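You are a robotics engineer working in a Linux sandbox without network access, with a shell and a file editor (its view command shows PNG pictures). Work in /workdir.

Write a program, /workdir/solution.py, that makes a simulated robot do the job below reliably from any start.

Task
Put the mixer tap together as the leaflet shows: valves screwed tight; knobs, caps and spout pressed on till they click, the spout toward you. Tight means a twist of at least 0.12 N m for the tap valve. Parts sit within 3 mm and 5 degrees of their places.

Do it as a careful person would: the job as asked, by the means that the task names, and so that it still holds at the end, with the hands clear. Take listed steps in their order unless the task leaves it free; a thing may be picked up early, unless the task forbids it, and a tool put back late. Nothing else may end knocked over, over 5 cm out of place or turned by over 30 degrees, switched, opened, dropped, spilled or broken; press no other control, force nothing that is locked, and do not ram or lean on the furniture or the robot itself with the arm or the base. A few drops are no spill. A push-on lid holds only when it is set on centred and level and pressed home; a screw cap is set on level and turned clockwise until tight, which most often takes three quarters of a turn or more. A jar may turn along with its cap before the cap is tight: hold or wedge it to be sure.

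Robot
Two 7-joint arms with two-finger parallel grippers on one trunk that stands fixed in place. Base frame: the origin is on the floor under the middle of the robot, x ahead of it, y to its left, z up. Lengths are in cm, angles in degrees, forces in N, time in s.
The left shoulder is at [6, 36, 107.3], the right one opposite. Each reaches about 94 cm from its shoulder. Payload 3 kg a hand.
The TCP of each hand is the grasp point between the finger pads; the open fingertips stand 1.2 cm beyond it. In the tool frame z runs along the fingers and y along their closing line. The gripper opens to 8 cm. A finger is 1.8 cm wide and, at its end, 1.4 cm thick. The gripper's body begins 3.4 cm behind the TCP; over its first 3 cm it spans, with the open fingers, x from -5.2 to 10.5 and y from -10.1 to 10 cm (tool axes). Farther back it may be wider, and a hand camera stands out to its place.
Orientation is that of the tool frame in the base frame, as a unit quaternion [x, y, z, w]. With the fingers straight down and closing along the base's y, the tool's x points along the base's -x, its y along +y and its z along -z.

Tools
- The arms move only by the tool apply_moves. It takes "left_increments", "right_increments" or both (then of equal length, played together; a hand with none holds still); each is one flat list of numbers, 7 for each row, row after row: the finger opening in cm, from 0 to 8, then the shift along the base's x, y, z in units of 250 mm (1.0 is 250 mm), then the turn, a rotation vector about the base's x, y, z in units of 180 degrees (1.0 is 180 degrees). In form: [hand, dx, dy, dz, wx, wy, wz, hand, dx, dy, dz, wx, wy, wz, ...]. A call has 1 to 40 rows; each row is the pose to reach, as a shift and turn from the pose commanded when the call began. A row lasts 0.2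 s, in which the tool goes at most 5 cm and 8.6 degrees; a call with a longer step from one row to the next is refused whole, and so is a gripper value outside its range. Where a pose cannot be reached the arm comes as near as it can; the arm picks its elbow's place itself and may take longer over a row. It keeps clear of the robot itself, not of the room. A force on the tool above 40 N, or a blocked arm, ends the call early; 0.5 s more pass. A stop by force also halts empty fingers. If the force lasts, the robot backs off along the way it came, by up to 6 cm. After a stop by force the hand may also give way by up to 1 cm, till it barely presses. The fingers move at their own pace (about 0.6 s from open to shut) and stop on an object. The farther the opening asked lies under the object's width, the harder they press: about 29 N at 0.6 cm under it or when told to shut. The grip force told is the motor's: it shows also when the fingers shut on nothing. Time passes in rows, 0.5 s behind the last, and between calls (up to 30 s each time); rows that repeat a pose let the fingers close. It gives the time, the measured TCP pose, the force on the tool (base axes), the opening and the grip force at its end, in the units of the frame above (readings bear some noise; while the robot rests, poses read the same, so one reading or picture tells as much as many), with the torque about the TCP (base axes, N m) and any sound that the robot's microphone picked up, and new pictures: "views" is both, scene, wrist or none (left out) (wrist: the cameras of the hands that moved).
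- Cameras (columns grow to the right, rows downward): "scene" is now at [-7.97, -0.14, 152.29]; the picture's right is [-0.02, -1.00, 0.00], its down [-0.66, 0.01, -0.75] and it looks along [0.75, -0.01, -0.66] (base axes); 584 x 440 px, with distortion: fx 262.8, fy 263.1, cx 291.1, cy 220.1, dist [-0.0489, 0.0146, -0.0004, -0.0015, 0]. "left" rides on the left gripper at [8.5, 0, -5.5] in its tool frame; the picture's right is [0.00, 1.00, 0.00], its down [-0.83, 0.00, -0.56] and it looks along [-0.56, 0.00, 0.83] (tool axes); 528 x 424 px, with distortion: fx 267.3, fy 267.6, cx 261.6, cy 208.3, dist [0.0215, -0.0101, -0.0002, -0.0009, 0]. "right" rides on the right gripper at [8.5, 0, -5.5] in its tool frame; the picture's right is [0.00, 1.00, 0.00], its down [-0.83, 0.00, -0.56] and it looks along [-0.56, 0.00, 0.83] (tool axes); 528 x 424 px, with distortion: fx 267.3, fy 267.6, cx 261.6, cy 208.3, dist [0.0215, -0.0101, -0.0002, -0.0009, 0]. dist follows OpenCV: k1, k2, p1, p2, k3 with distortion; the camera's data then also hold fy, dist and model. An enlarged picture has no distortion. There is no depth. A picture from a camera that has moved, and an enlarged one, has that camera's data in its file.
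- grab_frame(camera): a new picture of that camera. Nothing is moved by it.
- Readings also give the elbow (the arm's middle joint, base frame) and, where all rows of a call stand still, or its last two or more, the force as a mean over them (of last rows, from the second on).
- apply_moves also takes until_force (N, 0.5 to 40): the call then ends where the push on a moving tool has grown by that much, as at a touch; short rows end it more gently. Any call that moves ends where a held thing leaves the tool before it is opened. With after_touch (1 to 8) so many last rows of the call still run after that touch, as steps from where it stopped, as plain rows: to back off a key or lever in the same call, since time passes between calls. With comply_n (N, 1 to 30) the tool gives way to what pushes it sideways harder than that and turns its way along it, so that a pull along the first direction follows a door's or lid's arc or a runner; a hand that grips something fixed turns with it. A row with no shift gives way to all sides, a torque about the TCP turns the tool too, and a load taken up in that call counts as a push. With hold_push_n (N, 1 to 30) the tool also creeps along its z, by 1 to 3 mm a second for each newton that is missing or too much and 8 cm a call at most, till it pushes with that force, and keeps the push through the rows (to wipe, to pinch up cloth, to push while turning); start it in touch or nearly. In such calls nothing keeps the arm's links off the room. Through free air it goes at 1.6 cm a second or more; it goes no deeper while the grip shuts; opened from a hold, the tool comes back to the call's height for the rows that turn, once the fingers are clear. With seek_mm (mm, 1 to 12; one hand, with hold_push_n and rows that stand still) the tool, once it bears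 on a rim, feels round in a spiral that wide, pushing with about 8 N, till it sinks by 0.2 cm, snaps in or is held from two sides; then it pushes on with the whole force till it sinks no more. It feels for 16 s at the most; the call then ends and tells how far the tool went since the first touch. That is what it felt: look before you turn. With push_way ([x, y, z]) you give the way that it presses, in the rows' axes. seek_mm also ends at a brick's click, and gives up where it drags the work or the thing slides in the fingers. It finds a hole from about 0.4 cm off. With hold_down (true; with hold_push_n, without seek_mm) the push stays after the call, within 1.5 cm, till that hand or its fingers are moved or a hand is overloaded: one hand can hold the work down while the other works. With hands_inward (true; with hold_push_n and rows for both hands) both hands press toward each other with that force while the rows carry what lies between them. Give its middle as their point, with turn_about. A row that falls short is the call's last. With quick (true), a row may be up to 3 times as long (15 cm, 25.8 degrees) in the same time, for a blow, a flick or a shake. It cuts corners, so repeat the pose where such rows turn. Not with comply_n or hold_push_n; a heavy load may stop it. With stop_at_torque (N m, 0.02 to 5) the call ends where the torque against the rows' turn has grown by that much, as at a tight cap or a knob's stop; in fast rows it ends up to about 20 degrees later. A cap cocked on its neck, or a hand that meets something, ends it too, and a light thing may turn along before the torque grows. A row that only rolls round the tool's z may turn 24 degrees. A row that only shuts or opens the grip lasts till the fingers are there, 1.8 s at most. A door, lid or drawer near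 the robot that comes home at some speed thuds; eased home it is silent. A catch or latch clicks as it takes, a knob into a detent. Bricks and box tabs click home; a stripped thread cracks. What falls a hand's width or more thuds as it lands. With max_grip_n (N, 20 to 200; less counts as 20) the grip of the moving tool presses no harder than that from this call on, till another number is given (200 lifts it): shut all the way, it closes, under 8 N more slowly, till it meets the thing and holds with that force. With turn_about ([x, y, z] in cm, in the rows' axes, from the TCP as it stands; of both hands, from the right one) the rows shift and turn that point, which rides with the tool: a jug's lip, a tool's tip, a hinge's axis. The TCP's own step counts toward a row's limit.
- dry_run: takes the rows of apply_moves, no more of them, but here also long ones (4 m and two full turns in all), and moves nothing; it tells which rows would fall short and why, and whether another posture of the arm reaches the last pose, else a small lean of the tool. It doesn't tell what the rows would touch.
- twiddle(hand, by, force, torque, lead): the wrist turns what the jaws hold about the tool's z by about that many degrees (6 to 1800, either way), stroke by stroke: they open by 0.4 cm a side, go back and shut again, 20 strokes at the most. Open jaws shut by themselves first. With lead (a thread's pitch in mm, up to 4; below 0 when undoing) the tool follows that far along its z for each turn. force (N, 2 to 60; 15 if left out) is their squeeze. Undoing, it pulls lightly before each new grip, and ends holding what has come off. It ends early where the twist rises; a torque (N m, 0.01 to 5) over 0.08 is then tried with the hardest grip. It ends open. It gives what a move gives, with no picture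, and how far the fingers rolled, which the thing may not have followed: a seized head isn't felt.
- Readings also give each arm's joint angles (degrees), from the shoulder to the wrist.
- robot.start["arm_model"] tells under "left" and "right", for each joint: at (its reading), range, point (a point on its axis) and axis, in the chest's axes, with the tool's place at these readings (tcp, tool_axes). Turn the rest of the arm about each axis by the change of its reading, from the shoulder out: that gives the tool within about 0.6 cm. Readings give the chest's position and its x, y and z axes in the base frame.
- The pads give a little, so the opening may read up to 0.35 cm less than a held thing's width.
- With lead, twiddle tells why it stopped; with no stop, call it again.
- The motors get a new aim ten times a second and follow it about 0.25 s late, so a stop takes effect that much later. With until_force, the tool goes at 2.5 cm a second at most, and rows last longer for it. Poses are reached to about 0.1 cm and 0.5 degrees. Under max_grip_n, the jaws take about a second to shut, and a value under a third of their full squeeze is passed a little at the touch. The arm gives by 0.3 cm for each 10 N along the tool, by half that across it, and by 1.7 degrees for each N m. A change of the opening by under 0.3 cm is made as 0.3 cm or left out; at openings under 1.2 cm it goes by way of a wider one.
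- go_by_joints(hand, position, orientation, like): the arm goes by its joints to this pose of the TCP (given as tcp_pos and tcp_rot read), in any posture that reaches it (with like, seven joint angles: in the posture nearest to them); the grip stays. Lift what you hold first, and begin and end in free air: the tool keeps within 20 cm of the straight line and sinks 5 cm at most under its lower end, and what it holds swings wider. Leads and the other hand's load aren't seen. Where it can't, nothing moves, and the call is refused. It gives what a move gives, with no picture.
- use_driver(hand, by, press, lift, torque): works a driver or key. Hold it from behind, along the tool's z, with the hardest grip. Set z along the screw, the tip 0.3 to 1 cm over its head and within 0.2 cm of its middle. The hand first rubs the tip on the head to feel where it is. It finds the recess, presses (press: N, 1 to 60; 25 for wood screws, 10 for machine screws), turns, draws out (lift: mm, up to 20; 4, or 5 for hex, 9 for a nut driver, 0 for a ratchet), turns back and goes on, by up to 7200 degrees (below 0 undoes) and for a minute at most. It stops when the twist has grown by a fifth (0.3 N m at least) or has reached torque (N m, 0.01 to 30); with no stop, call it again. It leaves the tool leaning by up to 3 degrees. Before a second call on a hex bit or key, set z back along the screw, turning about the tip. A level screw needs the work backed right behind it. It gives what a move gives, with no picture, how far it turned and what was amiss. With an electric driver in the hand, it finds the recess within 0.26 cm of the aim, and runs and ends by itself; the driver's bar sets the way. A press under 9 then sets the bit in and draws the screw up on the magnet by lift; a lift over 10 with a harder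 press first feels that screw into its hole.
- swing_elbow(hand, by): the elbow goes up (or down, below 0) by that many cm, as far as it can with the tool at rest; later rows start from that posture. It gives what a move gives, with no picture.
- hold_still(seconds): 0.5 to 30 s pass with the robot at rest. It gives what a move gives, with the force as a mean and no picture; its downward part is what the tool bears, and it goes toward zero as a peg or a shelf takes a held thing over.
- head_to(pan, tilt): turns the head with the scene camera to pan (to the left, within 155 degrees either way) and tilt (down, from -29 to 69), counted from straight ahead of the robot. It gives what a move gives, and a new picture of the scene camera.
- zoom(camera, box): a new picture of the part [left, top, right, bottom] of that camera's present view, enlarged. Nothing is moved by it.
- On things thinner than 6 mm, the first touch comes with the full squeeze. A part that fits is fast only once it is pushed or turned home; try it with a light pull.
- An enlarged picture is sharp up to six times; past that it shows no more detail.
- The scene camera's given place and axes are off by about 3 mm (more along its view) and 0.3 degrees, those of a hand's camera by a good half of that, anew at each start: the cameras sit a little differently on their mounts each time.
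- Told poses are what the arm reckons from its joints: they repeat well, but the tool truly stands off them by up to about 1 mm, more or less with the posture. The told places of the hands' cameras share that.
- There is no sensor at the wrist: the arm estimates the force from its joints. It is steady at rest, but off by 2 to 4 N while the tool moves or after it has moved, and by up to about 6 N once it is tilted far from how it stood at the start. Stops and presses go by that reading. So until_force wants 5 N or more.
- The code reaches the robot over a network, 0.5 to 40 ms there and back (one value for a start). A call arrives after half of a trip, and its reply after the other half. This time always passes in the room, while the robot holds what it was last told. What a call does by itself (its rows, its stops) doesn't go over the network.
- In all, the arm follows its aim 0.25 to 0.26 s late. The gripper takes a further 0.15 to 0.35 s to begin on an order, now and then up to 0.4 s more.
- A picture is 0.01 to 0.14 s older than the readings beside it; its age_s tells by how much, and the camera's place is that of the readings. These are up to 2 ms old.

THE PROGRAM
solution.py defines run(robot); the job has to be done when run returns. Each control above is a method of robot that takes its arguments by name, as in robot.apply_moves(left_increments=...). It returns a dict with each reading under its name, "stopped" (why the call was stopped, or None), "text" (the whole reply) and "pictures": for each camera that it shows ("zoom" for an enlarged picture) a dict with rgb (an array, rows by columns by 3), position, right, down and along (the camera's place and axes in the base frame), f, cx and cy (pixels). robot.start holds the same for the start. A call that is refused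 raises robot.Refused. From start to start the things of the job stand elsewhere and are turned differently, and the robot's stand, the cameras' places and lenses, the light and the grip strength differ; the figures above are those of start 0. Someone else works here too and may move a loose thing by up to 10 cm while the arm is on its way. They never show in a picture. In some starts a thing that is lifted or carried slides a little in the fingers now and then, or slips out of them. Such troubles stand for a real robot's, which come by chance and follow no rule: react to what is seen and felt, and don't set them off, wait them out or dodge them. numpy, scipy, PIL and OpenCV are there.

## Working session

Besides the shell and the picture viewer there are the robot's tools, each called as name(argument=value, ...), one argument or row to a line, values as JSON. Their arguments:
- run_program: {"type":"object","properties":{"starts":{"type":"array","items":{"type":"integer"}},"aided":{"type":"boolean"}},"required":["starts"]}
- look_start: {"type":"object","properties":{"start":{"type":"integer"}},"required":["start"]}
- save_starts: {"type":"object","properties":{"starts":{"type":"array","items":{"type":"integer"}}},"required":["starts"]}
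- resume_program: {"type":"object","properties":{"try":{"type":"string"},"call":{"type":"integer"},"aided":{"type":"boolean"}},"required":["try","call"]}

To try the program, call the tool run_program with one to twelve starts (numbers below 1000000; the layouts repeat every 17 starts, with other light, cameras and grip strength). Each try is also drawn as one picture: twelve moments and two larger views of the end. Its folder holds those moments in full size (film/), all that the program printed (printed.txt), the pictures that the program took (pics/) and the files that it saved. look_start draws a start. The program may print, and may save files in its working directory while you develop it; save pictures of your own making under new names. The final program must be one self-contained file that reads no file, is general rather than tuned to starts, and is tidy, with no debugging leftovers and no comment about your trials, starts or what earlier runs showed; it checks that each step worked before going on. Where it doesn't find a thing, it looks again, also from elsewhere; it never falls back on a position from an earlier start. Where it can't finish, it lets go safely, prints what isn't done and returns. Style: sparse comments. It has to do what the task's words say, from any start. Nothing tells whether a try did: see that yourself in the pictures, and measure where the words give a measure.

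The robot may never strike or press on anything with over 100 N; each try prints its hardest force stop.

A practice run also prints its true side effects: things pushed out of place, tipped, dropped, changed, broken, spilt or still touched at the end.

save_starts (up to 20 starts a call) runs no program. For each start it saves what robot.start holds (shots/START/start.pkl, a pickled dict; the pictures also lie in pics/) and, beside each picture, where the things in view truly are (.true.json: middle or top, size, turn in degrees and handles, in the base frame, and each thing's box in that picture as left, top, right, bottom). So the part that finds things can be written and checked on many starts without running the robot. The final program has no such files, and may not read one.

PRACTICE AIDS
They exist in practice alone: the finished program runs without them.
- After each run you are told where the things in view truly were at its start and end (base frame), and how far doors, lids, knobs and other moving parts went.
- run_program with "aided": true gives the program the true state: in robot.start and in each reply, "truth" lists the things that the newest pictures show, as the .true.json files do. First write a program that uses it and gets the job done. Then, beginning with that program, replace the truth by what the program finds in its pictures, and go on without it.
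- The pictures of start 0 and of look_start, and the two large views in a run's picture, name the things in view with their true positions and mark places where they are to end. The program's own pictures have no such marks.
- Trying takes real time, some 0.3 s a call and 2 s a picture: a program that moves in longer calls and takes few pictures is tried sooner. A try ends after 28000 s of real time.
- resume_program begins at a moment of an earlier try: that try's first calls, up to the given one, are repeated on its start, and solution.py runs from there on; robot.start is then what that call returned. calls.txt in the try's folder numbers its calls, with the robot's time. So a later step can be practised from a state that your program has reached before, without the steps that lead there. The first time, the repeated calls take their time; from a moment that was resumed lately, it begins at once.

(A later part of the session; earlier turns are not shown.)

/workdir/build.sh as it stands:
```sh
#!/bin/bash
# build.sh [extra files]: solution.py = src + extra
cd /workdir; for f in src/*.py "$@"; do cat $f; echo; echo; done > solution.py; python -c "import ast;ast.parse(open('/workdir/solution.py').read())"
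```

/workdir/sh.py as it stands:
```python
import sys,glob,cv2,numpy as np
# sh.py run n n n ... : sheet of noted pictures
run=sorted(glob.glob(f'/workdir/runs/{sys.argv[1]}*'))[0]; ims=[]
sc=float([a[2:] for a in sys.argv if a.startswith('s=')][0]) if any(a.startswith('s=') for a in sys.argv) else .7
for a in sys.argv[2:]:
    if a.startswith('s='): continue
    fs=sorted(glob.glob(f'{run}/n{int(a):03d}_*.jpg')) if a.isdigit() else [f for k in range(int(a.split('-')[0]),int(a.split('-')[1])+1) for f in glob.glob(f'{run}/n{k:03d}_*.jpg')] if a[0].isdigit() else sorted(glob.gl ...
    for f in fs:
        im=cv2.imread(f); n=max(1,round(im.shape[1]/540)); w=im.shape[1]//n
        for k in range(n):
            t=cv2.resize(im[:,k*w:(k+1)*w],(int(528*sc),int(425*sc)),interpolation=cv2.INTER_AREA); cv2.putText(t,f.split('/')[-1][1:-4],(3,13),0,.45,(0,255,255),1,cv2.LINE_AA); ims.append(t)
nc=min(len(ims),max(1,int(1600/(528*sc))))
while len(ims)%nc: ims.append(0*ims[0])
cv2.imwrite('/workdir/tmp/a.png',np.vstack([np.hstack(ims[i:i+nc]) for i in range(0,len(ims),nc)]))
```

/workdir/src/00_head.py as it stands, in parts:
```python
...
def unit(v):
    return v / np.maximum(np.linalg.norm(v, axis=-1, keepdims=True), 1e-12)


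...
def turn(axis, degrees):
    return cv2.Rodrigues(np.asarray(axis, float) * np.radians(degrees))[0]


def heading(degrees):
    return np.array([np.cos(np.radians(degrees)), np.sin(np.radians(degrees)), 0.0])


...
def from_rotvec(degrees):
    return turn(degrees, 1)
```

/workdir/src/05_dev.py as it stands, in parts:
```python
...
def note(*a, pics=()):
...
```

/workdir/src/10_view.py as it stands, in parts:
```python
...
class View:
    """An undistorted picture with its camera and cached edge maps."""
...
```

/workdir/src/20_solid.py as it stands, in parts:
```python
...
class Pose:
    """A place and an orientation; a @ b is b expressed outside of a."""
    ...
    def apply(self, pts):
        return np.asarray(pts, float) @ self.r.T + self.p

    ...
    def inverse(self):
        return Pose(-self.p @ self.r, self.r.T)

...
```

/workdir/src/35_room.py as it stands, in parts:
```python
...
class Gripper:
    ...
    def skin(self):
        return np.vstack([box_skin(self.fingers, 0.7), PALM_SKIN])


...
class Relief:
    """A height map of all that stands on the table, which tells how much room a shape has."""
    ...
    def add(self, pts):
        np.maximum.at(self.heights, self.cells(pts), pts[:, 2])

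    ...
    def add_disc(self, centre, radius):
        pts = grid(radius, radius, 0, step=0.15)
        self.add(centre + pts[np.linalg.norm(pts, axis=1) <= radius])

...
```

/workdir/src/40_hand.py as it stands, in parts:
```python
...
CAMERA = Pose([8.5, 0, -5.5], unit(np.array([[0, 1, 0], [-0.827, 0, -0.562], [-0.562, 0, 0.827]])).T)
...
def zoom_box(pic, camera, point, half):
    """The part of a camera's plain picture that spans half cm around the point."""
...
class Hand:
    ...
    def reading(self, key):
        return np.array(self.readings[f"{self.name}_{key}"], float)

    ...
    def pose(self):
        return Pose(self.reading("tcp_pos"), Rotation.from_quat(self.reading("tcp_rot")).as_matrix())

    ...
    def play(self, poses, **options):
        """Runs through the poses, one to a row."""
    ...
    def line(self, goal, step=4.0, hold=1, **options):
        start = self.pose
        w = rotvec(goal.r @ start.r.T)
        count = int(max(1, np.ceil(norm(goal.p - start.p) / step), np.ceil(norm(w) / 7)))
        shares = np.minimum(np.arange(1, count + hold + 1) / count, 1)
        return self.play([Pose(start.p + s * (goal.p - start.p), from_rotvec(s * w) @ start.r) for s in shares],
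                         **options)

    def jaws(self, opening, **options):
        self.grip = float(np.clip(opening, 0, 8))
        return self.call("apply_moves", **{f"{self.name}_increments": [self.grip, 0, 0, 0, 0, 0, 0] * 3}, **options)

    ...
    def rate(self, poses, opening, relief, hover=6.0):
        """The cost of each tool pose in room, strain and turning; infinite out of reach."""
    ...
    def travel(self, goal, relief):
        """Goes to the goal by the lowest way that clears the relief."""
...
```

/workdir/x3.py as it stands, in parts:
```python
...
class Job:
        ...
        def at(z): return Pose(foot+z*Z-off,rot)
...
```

View /workdir/tmp/a.png

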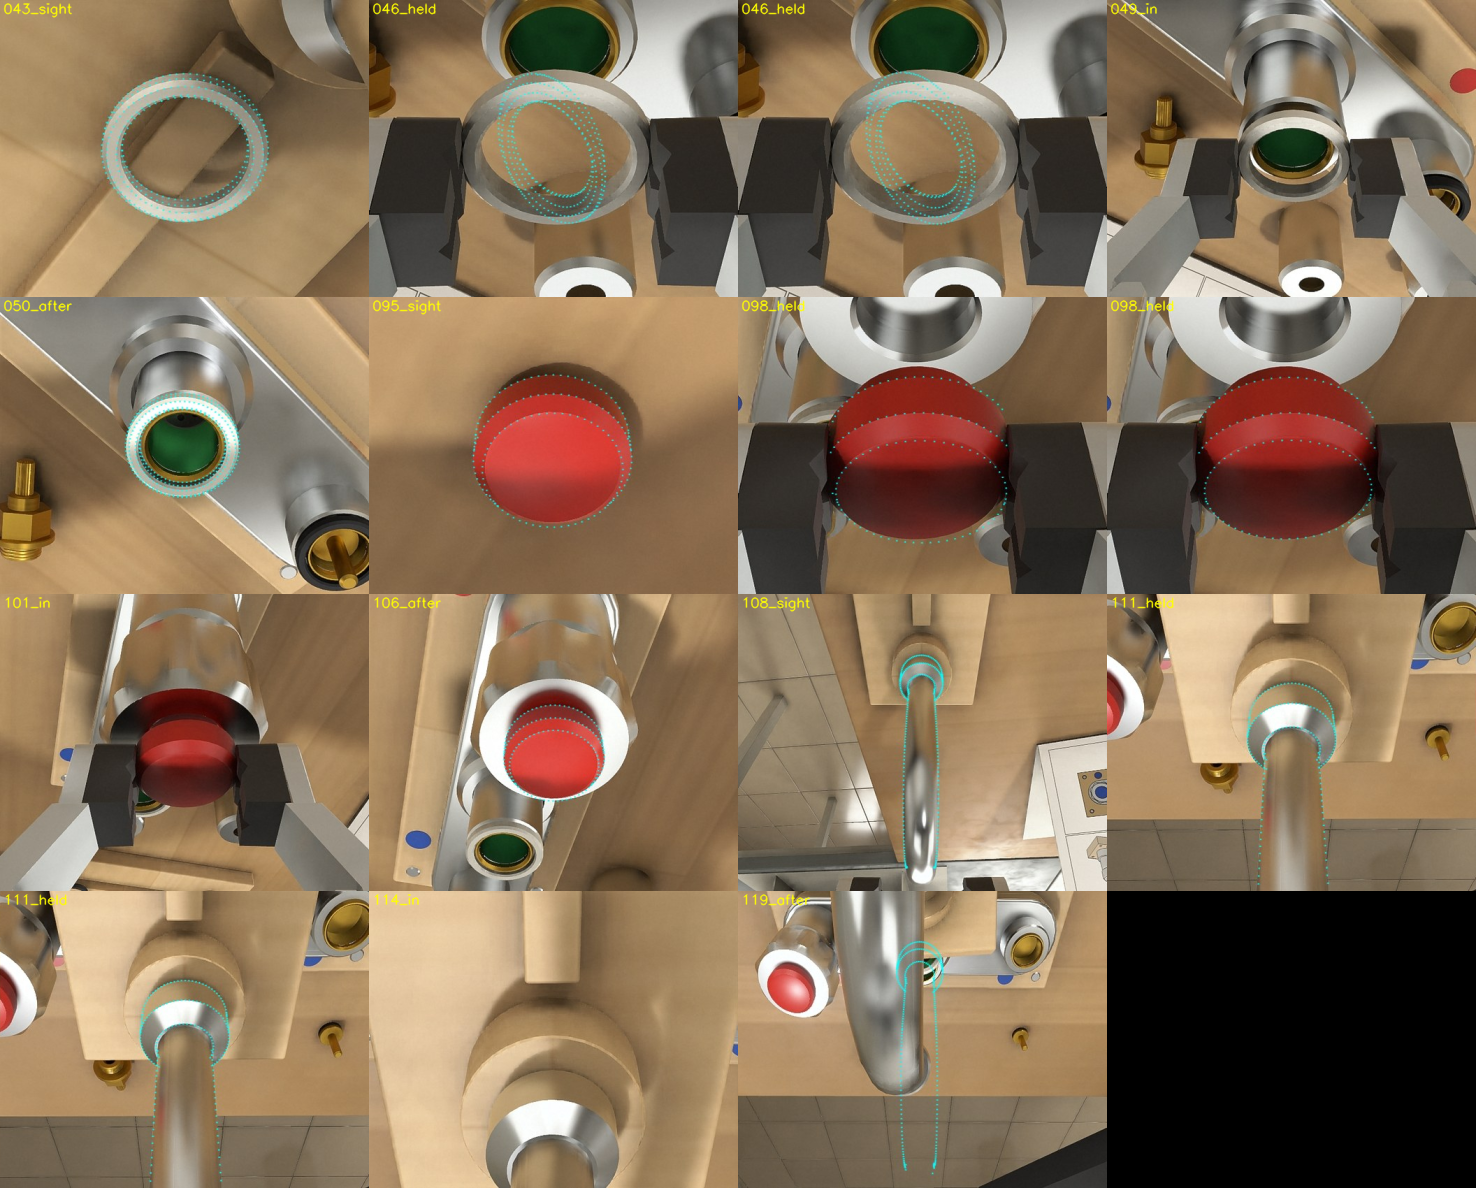

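```bash
cd /workdir && tail -48 runs/017_start1/calls.txt | cut -c1-170; cat dev.py; python - <<'E'
import pickle
d=pickle.load(open('sv/1.pkl','rb'))
print(d.keys())
for t in d['truth']: print(t)
E
```

```text
155 320.2 s zoom
156 320.4 s zoom
157 321.4 s apply_moves
158 323.3 s apply_moves
159 323.3 s zoom
160 325.8 s apply_moves
161 328.3 s apply_moves
162 330.9 s apply_moves
163 333.2 s apply_moves
164 334.7 s apply_moves
165 334.7 s zoom
166 338.9 s apply_moves
167 338.9 s zoom
168 342.1 s apply_moves
169 343.6 s apply_moves
170 344.7 s apply_moves
171 346.0 s apply_moves
172 349.0 s apply_moves
173 349.0 s zoom
174 349.1 s zoom
175 350.1 s apply_moves
176 351.3 s apply_moves
177 351.3 s zoom
178 353.9 s apply_moves
179 356.4 s apply_moves
180 358.9 s apply_moves
181 361.0 s apply_moves
182 362.5 s apply_moves
183 362.5 s zoom
184 367.9 s apply_moves
185 367.9 s zoom
186 371.2 s apply_moves
187 372.7 s apply_moves
188 373.8 s apply_moves
189 375.1 s apply_moves
190 381.0 s apply_moves
191 383.3 s apply_moves
192 383.3 s zoom
193 383.5 s zoom
194 384.6 s apply_moves
195 385.6 s apply_moves
196 385.7 s zoom
197 388.2 s apply_moves
198 390.7 s apply_moves
199 393.2 s apply_moves
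200 395.7 s apply_moves
201 397.2 s apply_moves
202 397.3 s zoom
import glob,pickle,json,sys,time
for _f in sorted(glob.glob('/workdir/src/*.py')): exec(compile(open(_f).read(),_f,'exec'))
from PIL import Image
np.set_printoptions(precision=3,suppress=True,linewidth=170)
def overlay(v,pts,sc=1,col=(0,255,255),im=None):
    if im is None: im=np.ascontiguousarray(cv2.resize(v.rgb,None,fx=sc,fy=sc,interpolation=cv2.INTER_CUBIC).clip(0,255).astype(np.uint8))
    for u in v.project(pts):
        u=(u+.5)*sc-.5
        if abs(u).max()<5000: cv2.circle(im,(int(u[0]*8),int(u[1]*8)),5,col,-1,cv2.LINE_AA,3)
    return im
def sheet(ims,nc,out='/workdir/tmp/a.png',labels=None):
    w=max(i.shape[1] for i in ims);h=max(i.shape[0] for i in ims)
    W=np.zeros((h*((len(ims)+nc-1)//nc),w*nc,3),np.uint8)
    for k,i in enumerate(ims):
        i=np.ascontiguousarray(i.astype(np.uint8))
        if labels: cv2.putText(i,str(labels[k]),(3,14),0,.45,(255,255,0),1,cv2.LINE_AA)
        W[h*(k//nc):h*(k//nc)+i.shape[0],w*(k%nc):w*(k%nc)+i.shape[1]]=i
    Image.fromarray(W).save(out)
def loadpic(f):
    d=json.load(open(f[:-4]+'.json')); d['rgb']=np.array(Image.open(f).convert('RGB')); return d
dict_keys(['truth', 'scene', 'left', 'right', 'fing', 'model', 'wide'])
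{'name': 'valve seal', 'centre': [42.0, 0.1, 76.4], 'size': [3.0, 3.0, 0.4], 'yaw': 130.0, 'tilt': 0, 'foot_top_z': [76.2, 76.6]}
{'name': 'valve seal', 'centre': [45.2, -3.8, 76.4], 'size': [3.0, 3.0, 0.4], 'yaw': 130.0, 'tilt': 0, 'foot_top_z': [76.2, 76.6]}
{'name': 'spout ring', 'centre': [48.4, -7.6, 76.4], 'size': [3.0, 3.0, 0.4], 'yaw': 130.0, 'tilt': 0, 'foot_top_z': [76.2, 76.6]}
{'name': 'spout collar', 'centre': [75.6, 37.1, 74.6], 'size': [4.6, 4.6, 1.3], 'yaw': 81.0, 'tilt': 0, 'foot_top_z': [74.0, 75.3]}
{'name': 'flow insert', 'centre': [59.5, 28.4, 74.8], 'size': [1.8, 1.8, 1.6], 'yaw': -46.0, 'tilt': 0, 'foot_top_z': [74.0, 75.6]}
{'name': 'washer jumper', 'centre': [48.4, 20.5, 75.4], 'size': [1.7, 1.7, 2.9], 'yaw': 71.0, 'tilt': 0, 'foot_top_z': [74.0, 76.9]}
{'name': 'valve shroud', 'centre': [81.1, 21.7, 76.1], 'size': [4.2, 4.2, 4.2], 'yaw': 27.0, 'tilt': 0, 'foot_top_z': [74.0, 78.2]}
{'name': 'washer jumper', 'centre': [45.9, 13.3, 75.4], 'size': [1.7, 1.7, 2.9], 'yaw': 34.0, 'tilt': 0, 'foot_top_z': [74.0, 76.9]}
{'name': 'valve shroud', 'centre': [62.9, 4.8, 76.1], 'size': [4.2, 4.2, 4.2], 'yaw': -102.0, 'tilt': 0, 'foot_top_z': [74.0, 78.2]}
{'name': 'tap valve', 'centre': [72.3, 13.2, 75.1], 'size': [3.0, 3.0, 4.5], 'yaw': 175.0, 'tilt': 108, 'foot_top_z': [72.9, 77.2]}
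{'name': 'tap knob', 'centre': [84.4, 30.6, 75.5], 'size': [4.5, 4.5, 3.1], 'yaw': -158.0, 'tilt': 0, 'foot_top_z': [74.0, 77.1]}
{'name': 'red index cap', 'centre': [81.2, 43.6, 74.8], 'size': [2.6, 2.6, 1.5], 'yaw': 61.0, 'tilt': 0, 'foot_top_z': [74.0, 75.5]}
{'name': 'tap valve', 'centre': [57.8, 34.7, 75.1], 'size': [3.0, 3.0, 4.5], 'yaw': 139.0, 'tilt': 108, 'foot_top_z': [72.9, 77.2]}
{'name': 'tap knob', 'centre': [76.2, 51.5, 75.5], 'size': [4.5, 4.5, 3.1], 'yaw': -109.0, 'tilt': 0, 'foot_top_z': [74.0, 77.1]}
{'name': 'blue index cap', 'centre': [36.2, 7.2, 74.8], 'size': [2.6, 2.6, 1.5], 'yaw': 101.0, 'tilt': 0, 'foot_top_z': [74.0, 75.5]}
{'name': 'swan-neck spout', 'centre': [54.4, -14.7, 83.1], 'size': [3.0, 11.6, 15.5], 'yaw': 40.0, 'tilt': 2, 'foot_top_z': [75.2, 91.0]}
```

```bash
cd /workdir && cat > x4.py <<'E'
import pickle
def brief(r):
    return [l[:60] for l in r['text'].split('\n') if not any(l.startswith(k) for k in ('left_','right_','chest','head','time_s','truth','left joints','right joints'))]
def shim(robot,n):
    s=pickle.load(open(f'/workdir/shots/{n}/start.pkl','rb'))
    print([k for k in robot.start], list(robot.start.get('pictures',{})))
    for k in s:
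        if k not in robot.start or k=='pictures': robot.start[k]=s[k]
def run(robot):
    shim(robot,1); rd=dict(robot.start); h=Hand(robot,rd,'left')
    x=np.array([0.003,0.062,-0.068,0.067,0,-0.044]); h.mount=Pose(x[:3],from_rotvec(x[3:])).inverse()@CAMERA
    h.grip=3.1
    G=h.pose+-6*Z; R=turn(Z,-50); foot=np.array([51.585,-11.442,75.2]); sock=foot+1.05*Z
    def tell(n):
        r=robot.zoom(camera='left',box=zoom_box(h.lens,h.pose@h.mount,sock+1*Z,3.5)); v=View(r['pictures']['zoom'])
        note(n,h.pose.p-G.p,h.reading('wrist_force'),h.reading('torque'),[(t['name'][:5],t['centre'],t['tilt'],t['yaw']) for t in r['truth'] if t['name'][:4] in('swan','part')],pics=[(v,)])
    def about(P,rot,dz=0): return Pose(sock+rot@(P.p-sock)+dz*Z,rot@P.r)
    for name in ('plain','straight1','straight2','twist','rock'):
        h.line(G+1*Z,step=2); h.line(G,step=1); h.jaws(0); h.jaws(0); P=h.pose; tell('grip')
        if name=='plain': h.line(P+1.2*Z,step=.2)
        elif name[:4]=='stra':
            Q=about(P,turn(R[:,1],-int(name[-1]))); h.line(Q); tell('st'); h.line(Q+1.2*Z,step=.2)
        elif name=='twist':
            h.play([about(P,turn(Z,12*np.sin(k*np.pi/6)),1.2*min(k,24)/24) for k in range(1,25)]+[P+1.2*Z]*2)
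        else:
            h.play([about(P,turn(R@heading(k*45),1)@turn(R[:,1],-1),1.2*min(k,24)/24) for k in range(1,25)]+[about(P,turn(R[:,1],-1),1.2)]*2)
        tell(name); h.line(P,step=.3); h.jaws(3.1); tell('let')
E
./build.sh x4.py
```

```text
(no output)
```

resume_program(
  try="017_start1",
  call=184,
  aided=true,
)

```text
start 1: the program ran to its end; ended at 426 s after 54 calls; force stops 0; side effects: none; picture: runs/018_start1/film.png
truly, at the start (base frame, cm): valve seal middle [42.0, 0.1, 76.4], turned 130.0 degrees; valve seal middle [45.2, -3.8, 76.4], turned 130.0 degrees; spout ring middle [48.4, -7.6, 76.4], turned 130.0 degrees; spout collar middle [75.6, 37.1, 74.6], turned 81.0 degrees; flow insert middle [59.5, 28.4, 74.8], turned -46.0 degrees; washer jumper middle [48.4, 20.5, 75.4], turned 71.0 degrees; valve shroud middle [81.1, 21.7, 76.1], turned 27.0 degrees; washer jumper middle [45.9, 13.3, 75.4], turned 34.0 degrees; valve shroud middle [62.9, 4.8, 76.1], turned -102.0 degrees; tap valve middle [72.3, 13.2, 75.1], turned 175.0 degrees; tap knob middle [84.4, 30.6, 75.5], turned -158.0 degrees; red index cap middle [81.2, 43.6, 74.8], turned 61.0 degrees; tap valve middle [57.8, 34.7, 75.1], turned 139.0 degrees; tap knob middle [76.2, 51.5, 75.5], turned -109.0 degrees; blue index cap middle [36.2, 7.2, 74.8], turned 101.0 degrees; swan-neck spout middle [54.4, -14.7, 83.1], turned 40.0 degrees
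truly, at the end (base frame, cm): valve seal middle [43.8, 1.4, 76.4], turned 121.0 degrees; spout collar middle [64.3, 20.4, 80.2], turned 51.0 degrees; flow insert middle [64.3, 20.5, 80.6], turned -15.0 degrees; washer jumper middle [48.4, 20.5, 75.4], turned 71.0 degrees; valve shroud middle [69.8, 25.8, 81.7], turned -63.0 degrees; washer jumper middle [69.8, 25.9, 81.6], turned 49.0 degrees; valve shroud middle [62.9, 4.8, 76.1], turned -102.0 degrees; tap valve middle [69.7, 25.9, 83.3], turned 179.0 degrees; tap knob middle [84.4, 30.6, 75.5], turned -158.0 degrees; red index cap middle [69.7, 25.9, 87.4], turned 46.0 degrees; tap valve middle [57.8, 34.7, 75.1], turned 139.0 degrees; tap knob middle [69.7, 25.9, 85.5], turned -139.0 degrees; blue index cap middle [36.2, 7.2, 74.8], turned 101.0 degrees; swan-neck spout middle [54.4, -14.7, 83.4], turned 40.0 degrees; parts board middle [47.8, -5.2, 75.7], turned -149.0 degrees; leaflet middle [86.7, 0.7, 87.3], turned -128.0 degrees
['stopped', 'text', 'time_s', 'left_tcp_pos', 'left_tcp_rot', 'left_wrist_force', 'left_mean force', 'left_torque', 'left_opening', 'left_grip_force', 'left_joint angles', 'left_elbow', 'right_tcp_pos', 'right_tcp_rot', 'right_wrist_force', 'right_mean force', 'right_torque', 'right_opening', 'right_grip_force', 'right_joint angles', 'right_elbow', "left joints allow a turn about the tool's z of", 'chest position', 'chest axes', 'head pan, tilt', 'truth', 'pictures', 'arm_model'] []
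1 grip [0.01 0.01 0.06] [ 0.7 -1.2 -0.3] [ 0.1  -0.06  0.04] [('swan-', [54.4, -14.7, 83.1], 2, 40.0)]
2 plain [0.05 0.01 1.26] [ 0.4 -0.5 -5.8] [-0.16 -0.2  -0.15] [('swan-', [54.4, -14.7, 84.3], 1, 40.0)]
3 let [0.01 0.   0.07] [ 1.2  0.2 -0.4] [-0.01 -0.04  0.  ] [('swan-', [54.4, -14.7, 83.2], 2, 40.0)]
4 grip [ 0.03  0.06 -0.06] [ 1.3  1.8 -0.7] [-0.1   0.05 -0.18] [('swan-', [54.4, -14.6, 83.2], 2, 40.0)]
5 st [-0.14  0.19 -0.01] [ 3.2  0.5 -1.2] [-0.05 -0.02 -0.2 ] [('swan-', [54.3, -14.5, 83.3], 1, 40.0)]
6 straight1 [-0.09  0.23  1.16] [ 0.9  1.1 -3.7] [-0.11 -0.12 -0.19] [('swan-', [54.4, -14.5, 84.4], 1, 40.0)]
7 let [ 0.    0.08 -0.08] [ 2.4  1.8 -0.6] [-0.2   0.08  0.05] [('swan-', [54.4, -14.6, 83.2], 2, 40.0)]
8 grip [ 0.02  0.02 -0.02] [0.2 0.4 0.6] [ 0.03 -0.1   0.15] [('swan-', [54.4, -14.6, 83.1], 2, 40.0)]
9 st [-0.3   0.29 -0.02] [ 0.5 -1.6  1.6] [ 0.23 -0.08  0.06] [('swan-', [54.3, -14.4, 83.3], 0, 40.0)]
10 straight2 [-0.21  0.37  1.14] [ 0.9 -1.3 -2.4] [ 0.11  0.02 -0.1 ] [('swan-', [54.3, -14.4, 84.5], 0, 40.0)]
11 let [-0.01 -0.02  0.01] [ 1.5  1.2 -0.4] [-0.07  0.16  0.  ] [('swan-', [54.4, -14.7, 83.2], 2, 40.0)]
12 grip [0.01 0.08 0.06] [ 1.7  0.8 -0.3] [ 0.05  0.03 -0.09] [('swan-', [54.5, -14.7, 83.2], 2, 40.0)]
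13 twist [0.1  0.06 1.24] [ 0.7  0.5 -4.4] [-0.21 -0.17 -0.06] [('swan-', [54.5, -14.7, 84.4], 2, 40.0)]
14 let [-0.06  0.06  0.05] [ 1.9  0.  -0.7] [0.05 0.04 0.04] [('swan-', [54.4, -14.7, 83.3], 2, 40.0)]
15 grip [ 0.01 -0.01  0.03] [ 0.9 -0.2 -2.4] [ 0.04 -0.19 -0.04] [('swan-', [54.4, -14.7, 83.3], 2, 40.0)]
16 rock [-0.14  0.14  1.14] [-0.1  0.9 -1.4] [-0.26 -0.17 -0.03] [('swan-', [54.3, -14.6, 84.4], 1, 40.0)]
17 let [ 0.01 -0.04  0.09] [ 1.  -0.1 -1.1] [-0.15  0.01  0.11] [('swan-', [54.4, -14.7, 83.4], 2, 40.0)]
```

```bash
cd /workdir && python sh.py 018 1-4 6 7 9 10 11 13 14 16 17 s=.7
```

```text
(no output)
```

View /workdir/tmp/a.png

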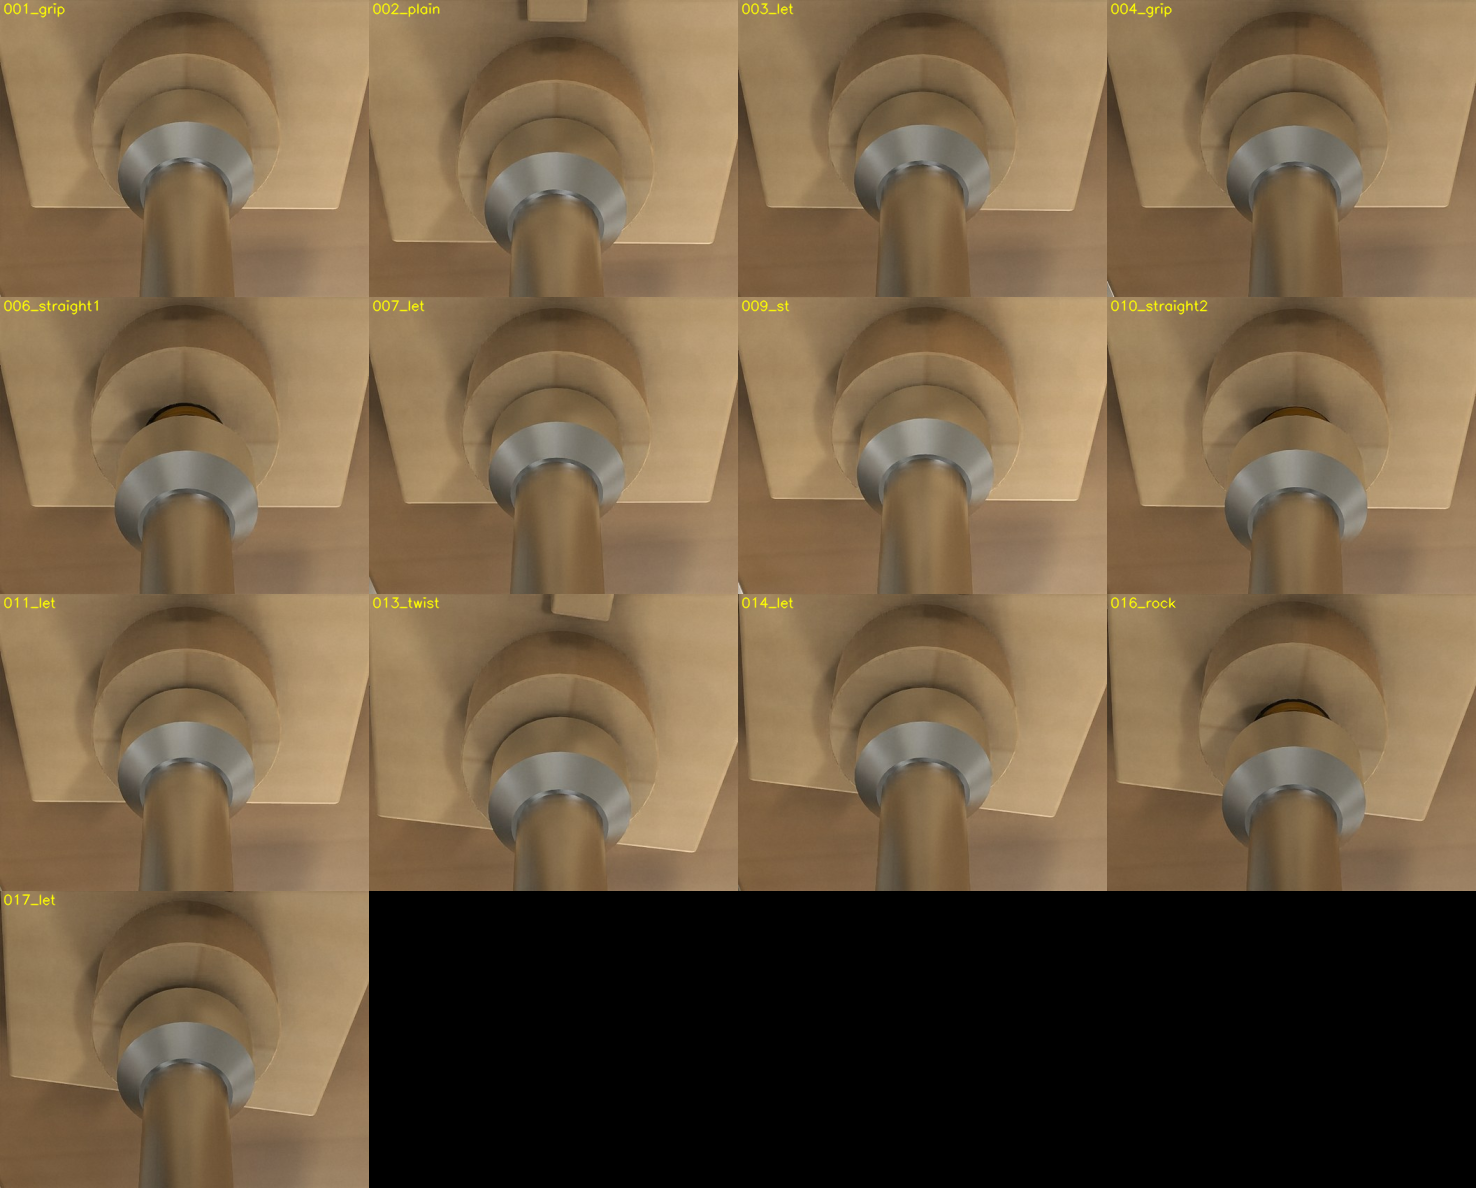

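```bash
cd /workdir
cat > x4.py <<'E'
import pickle
def brief(r):
    return [l[:60] for l in r['text'].split('\n') if not any(l.startswith(k) for k in ('left_','right_','chest','head','time_s','truth','left joints','right joints'))]
def shim(robot,n):
    s=pickle.load(open(f'/workdir/shots/{n}/start.pkl','rb')); robot.start['pictures']=s['pictures']
def run(robot):
    shim(robot,1); rd=dict(robot.start); h=Hand(robot,rd,'left'); b=Hand(robot,rd,'right')
    for hh,x in ((h,np.array([0.003,0.062,-0.068,0.067,0,-0.044])),(b,np.array([0.052,0.013,-0.104,-0.144,0,0.06]))): hh.mount=Pose(x[:3],from_rotvec(x[3:])).inverse()@CAMERA
    h.grip=0; b.grip=8
    K=np.array([69.76,25.87,87.15]); rel=Relief(74); rel.add_disc(np.array([51.5,-11.4,91]),9); rel.add_disc(K,3); rel.add_disc(np.array([64.4,20.4,84]),12); rel.add(h.pose.apply(h.skin()))
    tools=[]
    for az in range(-60,120,15):
        for el in (8,15,22):
            for flip in (1,-1):
                d=heading(az)*np.cos(np.radians(el))-Z*np.sin(np.radians(el)); rt=flip*unit(np.cross(d,Z))
                tools.append((Pose(K-24*d,np.column_stack([rt,np.cross(d,rt),d]))@CAMERA.inverse(),el,az,flip))
    c=b.rate([t[0] for t in tools],8,rel,0)+np.array([t[1]/5+3*abs(heading(t[2])@h.pose.r[:,1]) for t in tools]); i=np.argmin(c); print(c[i],tools[i][1:],tools[i][0].p)
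    b.travel(tools[i][0],rel)
    def tell(n,r=None):
        z=robot.zoom(camera='right',box=zoom_box(b.lens,b.pose@b.mount,K+.8*Z,2.5)); v=View(z['pictures']['zoom']); C=b.pose@b.mount; v.pos,v.axes=C.p,C.r.T
        pickle.dump(v,open(f'v_{n}.pkl','wb'))
        note(n,brief(r) if r else '',h.pose.p-K,h.reading('wrist_force'),[(t['centre'],t['tilt']) for t in z['truth'] if t['name'][:3] in('red',)],pics=[(v,)])
    P=h.pose; off=P.r@np.array([0,0.0,2.0]); at=lambda z: Pose(K+z*Z-off,P.r)
    h.line(at(.5),step=1); tell('near')
    r=h.line(at(-.7),step=.3,until_force=7); tell('in',r)
    h.jaws(3.8); tell('open')
    h.line(h.pose+4*Z); h.jaws(0); h.line(Pose(K+3.2*Z,P.r),step=1); tell('over')
    r=h.line(Pose(K+1*Z,P.r),step=.3,until_force=7); tell('touch',r)
    for f in (15,25,35):
        r=h.line(h.pose+-1.5*Z,step=.1,until_force=f if f==15 else 10); tell(f'press{f}',r)
    h.line(h.pose+4*Z); tell('end')
E
./build.sh x4.py
```

```text
(no output)
```

resume_program(
  try="017_start1",
  call=172,
  aided=true,
)

```text
start 1: the program crashed; ended at 355 s after 1 calls; force stops 0; side effects: mixer cap red is still touched; picture: runs/019_start1/film.png
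truly, at the start (base frame, cm): valve seal middle [42.0, 0.1, 76.4], turned 130.0 degrees; valve seal middle [45.2, -3.8, 76.4], turned 130.0 degrees; spout ring middle [48.4, -7.6, 76.4], turned 130.0 degrees; spout collar middle [75.6, 37.1, 74.6], turned 81.0 degrees; flow insert middle [59.5, 28.4, 74.8], turned -46.0 degrees; washer jumper middle [48.4, 20.5, 75.4], turned 71.0 degrees; valve shroud middle [81.1, 21.7, 76.1], turned 27.0 degrees; washer jumper middle [45.9, 13.3, 75.4], turned 34.0 degrees; valve shroud middle [62.9, 4.8, 76.1], turned -102.0 degrees; tap valve middle [72.3, 13.2, 75.1], turned 175.0 degrees; tap knob middle [84.4, 30.6, 75.5], turned -158.0 degrees; red index cap middle [81.2, 43.6, 74.8], turned 61.0 degrees; tap valve middle [57.8, 34.7, 75.1], turned 139.0 degrees; tap knob middle [76.2, 51.5, 75.5], turned -109.0 degrees; blue index cap middle [36.2, 7.2, 74.8], turned 101.0 degrees; swan-neck spout middle [54.4, -14.7, 83.1], turned 40.0 degrees
truly, at the end (base frame, cm): valve seal middle [42.0, 0.1, 76.4], turned 130.0 degrees; spout collar middle [64.3, 20.4, 80.2], turned 51.0 degrees; flow insert middle [64.3, 20.5, 80.6], turned -15.0 degrees; washer jumper middle [48.4, 20.5, 75.4], turned 71.0 degrees; valve shroud middle [69.8, 25.8, 81.7], turned -63.0 degrees; washer jumper middle [69.8, 25.9, 81.6], turned 49.0 degrees; valve shroud middle [62.9, 4.8, 76.1], turned -102.0 degrees; tap valve middle [69.7, 25.9, 83.3], turned 179.0 degrees; tap knob middle [84.4, 30.6, 75.5], turned -158.0 degrees; red index cap middle [69.7, 25.9, 89.9], turned 46.0 degrees; tap valve middle [57.8, 34.7, 75.1], turned 139.0 degrees; tap knob middle [69.7, 25.9, 85.5], turned -139.0 degrees; blue index cap middle [36.2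, 7.2, 74.8], turned 101.0 degrees; swan-neck spout middle [54.4, -14.7, 83.1], turned 40.0 degrees; leaflet middle [86.7, 0.7, 87.3], turned -128.0 degrees; drip dish middle [90.5, 54.4, 74.7], turned 135.0 degrees
2.4719676347459028 (8, 45, -1) [59.873 15.983 93.093]
Traceback (most recent call last):
  File "solution.py", line 912, in run
    b.travel(tools[i][0],rel)
    ~~~~~~~~^^^^^^^^^^^^^^^^^
  File "solution.py", line 768, in travel
    raise Trouble(f"the {self.name} hand didn't get there ({reply['stopped']})")
<run_path>.Trouble: the right hand didn't get there (None)
```

```bash
cd /workdir && cat runs/019_start1/calls.txt | tail -3; ls runs/019_start1/film; python - <<'E'
import cv2,glob
f=sorted(glob.glob('runs/019_start1/film/*'))
im=cv2.imread('runs/019_start1/film.png'); print(im.shape); h=im.shape[0]
cv2.imwrite('tmp/a.png',im[int(h*.55):])
E
```

```text
171 346.0 s apply_moves
172 349.0 s apply_moves
173 355.1 s apply_moves
00_0s.png
01_17s.png
02_36s.png
03_57s.png
04_76s.png
05_99s.png
06_121s.png
07_146s.png
08_177s.png
09_251s.png
10_310s.png
11_355s.png
(1000, 1280, 3)
```

View /workdir/tmp/a.png

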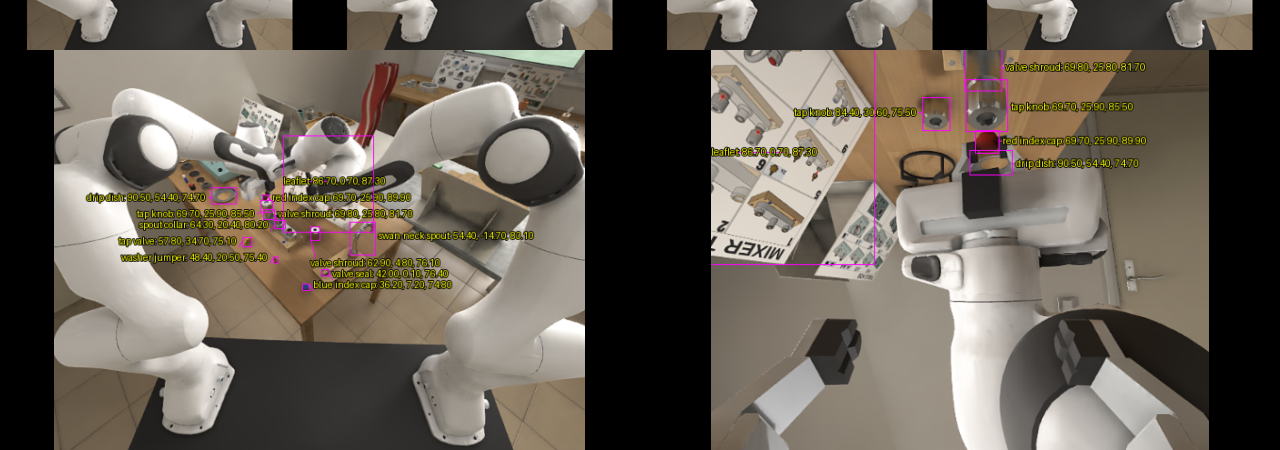

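```bash
cd /workdir && python - <<'E'
s=open('x4.py').read()
s=s.replace("    b.travel(tools[i][0],rel)\n","    try: b.travel(tools[i][0],rel)\n    except Trouble: print([l for l in rd['text'].split('\\n') if not l.startswith(('truth','left'))],b.pose.p-tools[i][0].p)\n")
open('x4.py','w').write(s)
E
./build.sh x4.py
```

```text
(no output)
```

resume_program(
  try="017_start1",
  call=172,
  aided=true,
)

```text
start 1: the program crashed; ended at 357 s after 3 calls; force stops 0; side effects: mixer cap red is still touched; picture: runs/020_start1/film.png
truly, at the start (base frame, cm): valve seal middle [42.0, 0.1, 76.4], turned 130.0 degrees; valve seal middle [45.2, -3.8, 76.4], turned 130.0 degrees; spout ring middle [48.4, -7.6, 76.4], turned 130.0 degrees; spout collar middle [75.6, 37.1, 74.6], turned 81.0 degrees; flow insert middle [59.5, 28.4, 74.8], turned -46.0 degrees; washer jumper middle [48.4, 20.5, 75.4], turned 71.0 degrees; valve shroud middle [81.1, 21.7, 76.1], turned 27.0 degrees; washer jumper middle [45.9, 13.3, 75.4], turned 34.0 degrees; valve shroud middle [62.9, 4.8, 76.1], turned -102.0 degrees; tap valve middle [72.3, 13.2, 75.1], turned 175.0 degrees; tap knob middle [84.4, 30.6, 75.5], turned -158.0 degrees; red index cap middle [81.2, 43.6, 74.8], turned 61.0 degrees; tap valve middle [57.8, 34.7, 75.1], turned 139.0 degrees; tap knob middle [76.2, 51.5, 75.5], turned -109.0 degrees; blue index cap middle [36.2, 7.2, 74.8], turned 101.0 degrees; swan-neck spout middle [54.4, -14.7, 83.1], turned 40.0 degrees
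truly, at the end (base frame, cm): valve seal middle [42.0, 0.1, 76.4], turned 130.0 degrees; spout collar middle [64.3, 20.4, 80.2], turned 51.0 degrees; washer jumper middle [48.4, 20.5, 75.4], turned 71.0 degrees; valve shroud middle [69.8, 25.8, 81.7], turned -63.0 degrees; valve shroud middle [62.9, 4.8, 76.1], turned -102.0 degrees; tap knob middle [84.4, 30.6, 75.5], turned -158.0 degrees; red index cap middle [69.8, 25.9, 88.5], turned 46.0 degrees; tap valve middle [57.8, 34.7, 75.1], turned 139.0 degrees; tap knob middle [69.7, 25.9, 85.5], turned -139.0 degrees; blue index cap middle [36.2, 7.2, 74.8], turned 101.0 degrees; swan-neck spout middle [54.4, -14.7, 83.1], turned 40.0 degrees; leaflet middle [86.7, 0.7, 87.3], turned -128.0 degrees; drip dish middle [90.5, 54.4, 74.7], turned 135.0 degrees; pan support middle [102.3, 42.2, 76.7], turned -127.0 degrees; parts board middle [47.0, -5.9, 75.7], turned -140.0 degrees
2.4719676347459028 (8, 45, -1) [59.873 15.983 93.093]
['time_s: 355.0', 'right_tcp_pos: [60.97, 12.66, 107.98]', 'right_tcp_rot: [-0.333, 0.858, 0.157, 0.358]', 'right_wrist_force: [3.2, -0.3, 1.7]', 'right_torque: [-0.06, 0.32, 0.09]', 'right_opening: 7.99', 'right_grip_force: 0.1', 'right_joint angles: [-3.8, 27.2, 45.8, 107.3, -53.0, 11.0, 36.8]', 'right_elbow: [25.9, -31.39, 132.79]', 'right hand out of reach, approached as far as the arm can: row 25 (row 25: the arm would meet the other arm; short by 3.5 cm and 3.0 degrees)', "right joints allow a turn about the tool's z of: [0.0, -100.0]", 'chest position: [0.0, 0.01, 107.31]', 'chest axes: [[1.0, 0.0002, 0.0001], [-0.0002, 1.0, 0.0], [-0.0001, 0.0, 1.0]]', 'head pan, tilt: [2.3, 50.3]'] [ 1.097 -3.323 14.887]
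Traceback (most recent call last):
  File "solution.py", line 919, in run
    h.line(at(.5),step=1); tell('near')
                           ~~~~^^^^^^^^
  File "solution.py", line 916, in tell
    pickle.dump(v,open(f'v_{n}.pkl','wb'))
    ~~~~~~~~~~~^^^^^^^^^^^^^^^^^^^^^^^^^^^
_pickle.PicklingError: Can't pickle <class '<run_path>.View'>: import of module '<run_path>' failed
```

```bash
cd /workdir
python - <<'E'
s=open('x4.py').read()
s=s.replace("pickle.dump(v,open(f'v_{n}.pkl','wb'))","pickle.dump(dict(z['pictures']['zoom'],position=C.p,right=C.r[:,0],down=C.r[:,1],along=C.r[:,2]),open(f'v_{n}.pkl','wb'))")
s=s.replace("K-24*d","K-34*d").replace("K+.8*Z,2.5","K+.8*Z,2.5")
open('x4.py','w').write(s)
E
./build.sh x4.py
```

```text
(no output)
```

resume_program(
  try="017_start1",
  call=172,
  aided=true,
)

```text
start 1: the program ran to its end; ended at 373 s after 21 calls; force stops 0; side effects: none; picture: runs/021_start1/film.png
truly, at the start (base frame, cm): valve seal middle [42.0, 0.1, 76.4], turned 130.0 degrees; valve seal middle [45.2, -3.8, 76.4], turned 130.0 degrees; spout ring middle [48.4, -7.6, 76.4], turned 130.0 degrees; spout collar middle [75.6, 37.1, 74.6], turned 81.0 degrees; flow insert middle [59.5, 28.4, 74.8], turned -46.0 degrees; washer jumper middle [48.4, 20.5, 75.4], turned 71.0 degrees; valve shroud middle [81.1, 21.7, 76.1], turned 27.0 degrees; washer jumper middle [45.9, 13.3, 75.4], turned 34.0 degrees; valve shroud middle [62.9, 4.8, 76.1], turned -102.0 degrees; tap valve middle [72.3, 13.2, 75.1], turned 175.0 degrees; tap knob middle [84.4, 30.6, 75.5], turned -158.0 degrees; red index cap middle [81.2, 43.6, 74.8], turned 61.0 degrees; tap valve middle [57.8, 34.7, 75.1], turned 139.0 degrees; tap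 knob middle [76.2, 51.5, 75.5], turned -109.0 degrees; blue index cap middle [36.2, 7.2, 74.8], turned 101.0 degrees; swan-neck spout middle [54.4, -14.7, 83.1], turned 40.0 degrees
truly, at the end (base frame, cm): valve seal middle [42.0, 0.1, 76.4], turned 130.0 degrees; spout ring middle [64.4, 20.5, 84.0], turned -37.0 degrees; spout collar middle [64.3, 20.4, 80.2], turned 51.0 degrees; washer jumper middle [48.4, 20.5, 75.4], turned 71.0 degrees; valve shroud middle [69.8, 25.8, 81.7], turned -63.0 degrees; valve shroud middle [62.9, 4.8, 76.1], turned -102.0 degrees; tap knob middle [84.4, 30.6, 75.5], turned -158.0 degrees; red index cap middle [69.7, 25.9, 87.4], turned 46.0 degrees; tap valve middle [57.8, 34.7, 75.1], turned 139.0 degrees; tap knob middle [69.7, 25.9, 85.5], turned -139.0 degrees; blue index cap middle [36.2, 7.2, 74.8], turned 101.0 degrees; swan-neck spout middle [54.4, -14.7, 83.1], turned 40.0 degrees; leaflet middle [86.7, 0.7, 87.3], turned -128.0 degrees; parts board middle [47.0, -5.9, 75.7], turned -140.0 degrees; drip dish middle [90.5, 54.4, 74.7], turned 135.0 degrees; pan support middle [102.3, 42.2, 76.7], turned -127.0 degrees
3.618674097925533 (8, 90, -1) [69.76   1.985 94.484]
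1 near  [ 0.   -0.04  2.46] [ 1.  -1.2  0.5] [([69.7, 25.9, 88.4], 2)]
2 in [] [ 0.01 -0.04  1.44] [-0.5 -1.4  3.3] [([69.8, 25.9, 87.4], 2)]
3 open  [ 0.02 -0.03  1.36] [1.2 0.2 1.1] [([69.7, 25.9, 87.4], 0)]
4 over  [0.02 0.   3.2 ] [ 0.1  0.4 -2.2] [([69.7, 25.9, 87.4], 0)]
5 touch ['stopped in row 6 (left hand): the force on the tool changed '] [0.07 0.04 2.21] [0.9 0.5 0.1] [([69.7, 25.9, 87.4], 0)]
6 press15 ['stopped in row 11 (left hand): the force on the tool changed'] [0.08 0.01 2.2 ] [ 0.7 -1.5  1.5] [([69.7, 25.9, 87.4], 0)]
7 press25 ['heard: snap', 'stopped in row 8 (left hand): the force on the tool changed '] [ 0.07 -0.01  2.21] [ 1.5 -1.7 -0.5] [([69.7, 25.9, 87.4], 0)]
8 press35 ['stopped in row 8 (left hand): the force on the tool changed '] [ 0.09 -0.03  2.22] [ 1.7 -0.9 -1.1] [([69.7, 25.9, 87.4], 0)]
9 end  [ 0.03 -0.05  6.21] [ 0.8  0.8 -1.4] [([69.7, 25.9, 87.4], 0)]
```

```bash
cd /workdir && python sh.py 021 1-9 s=1
```

```text
(no output)
```

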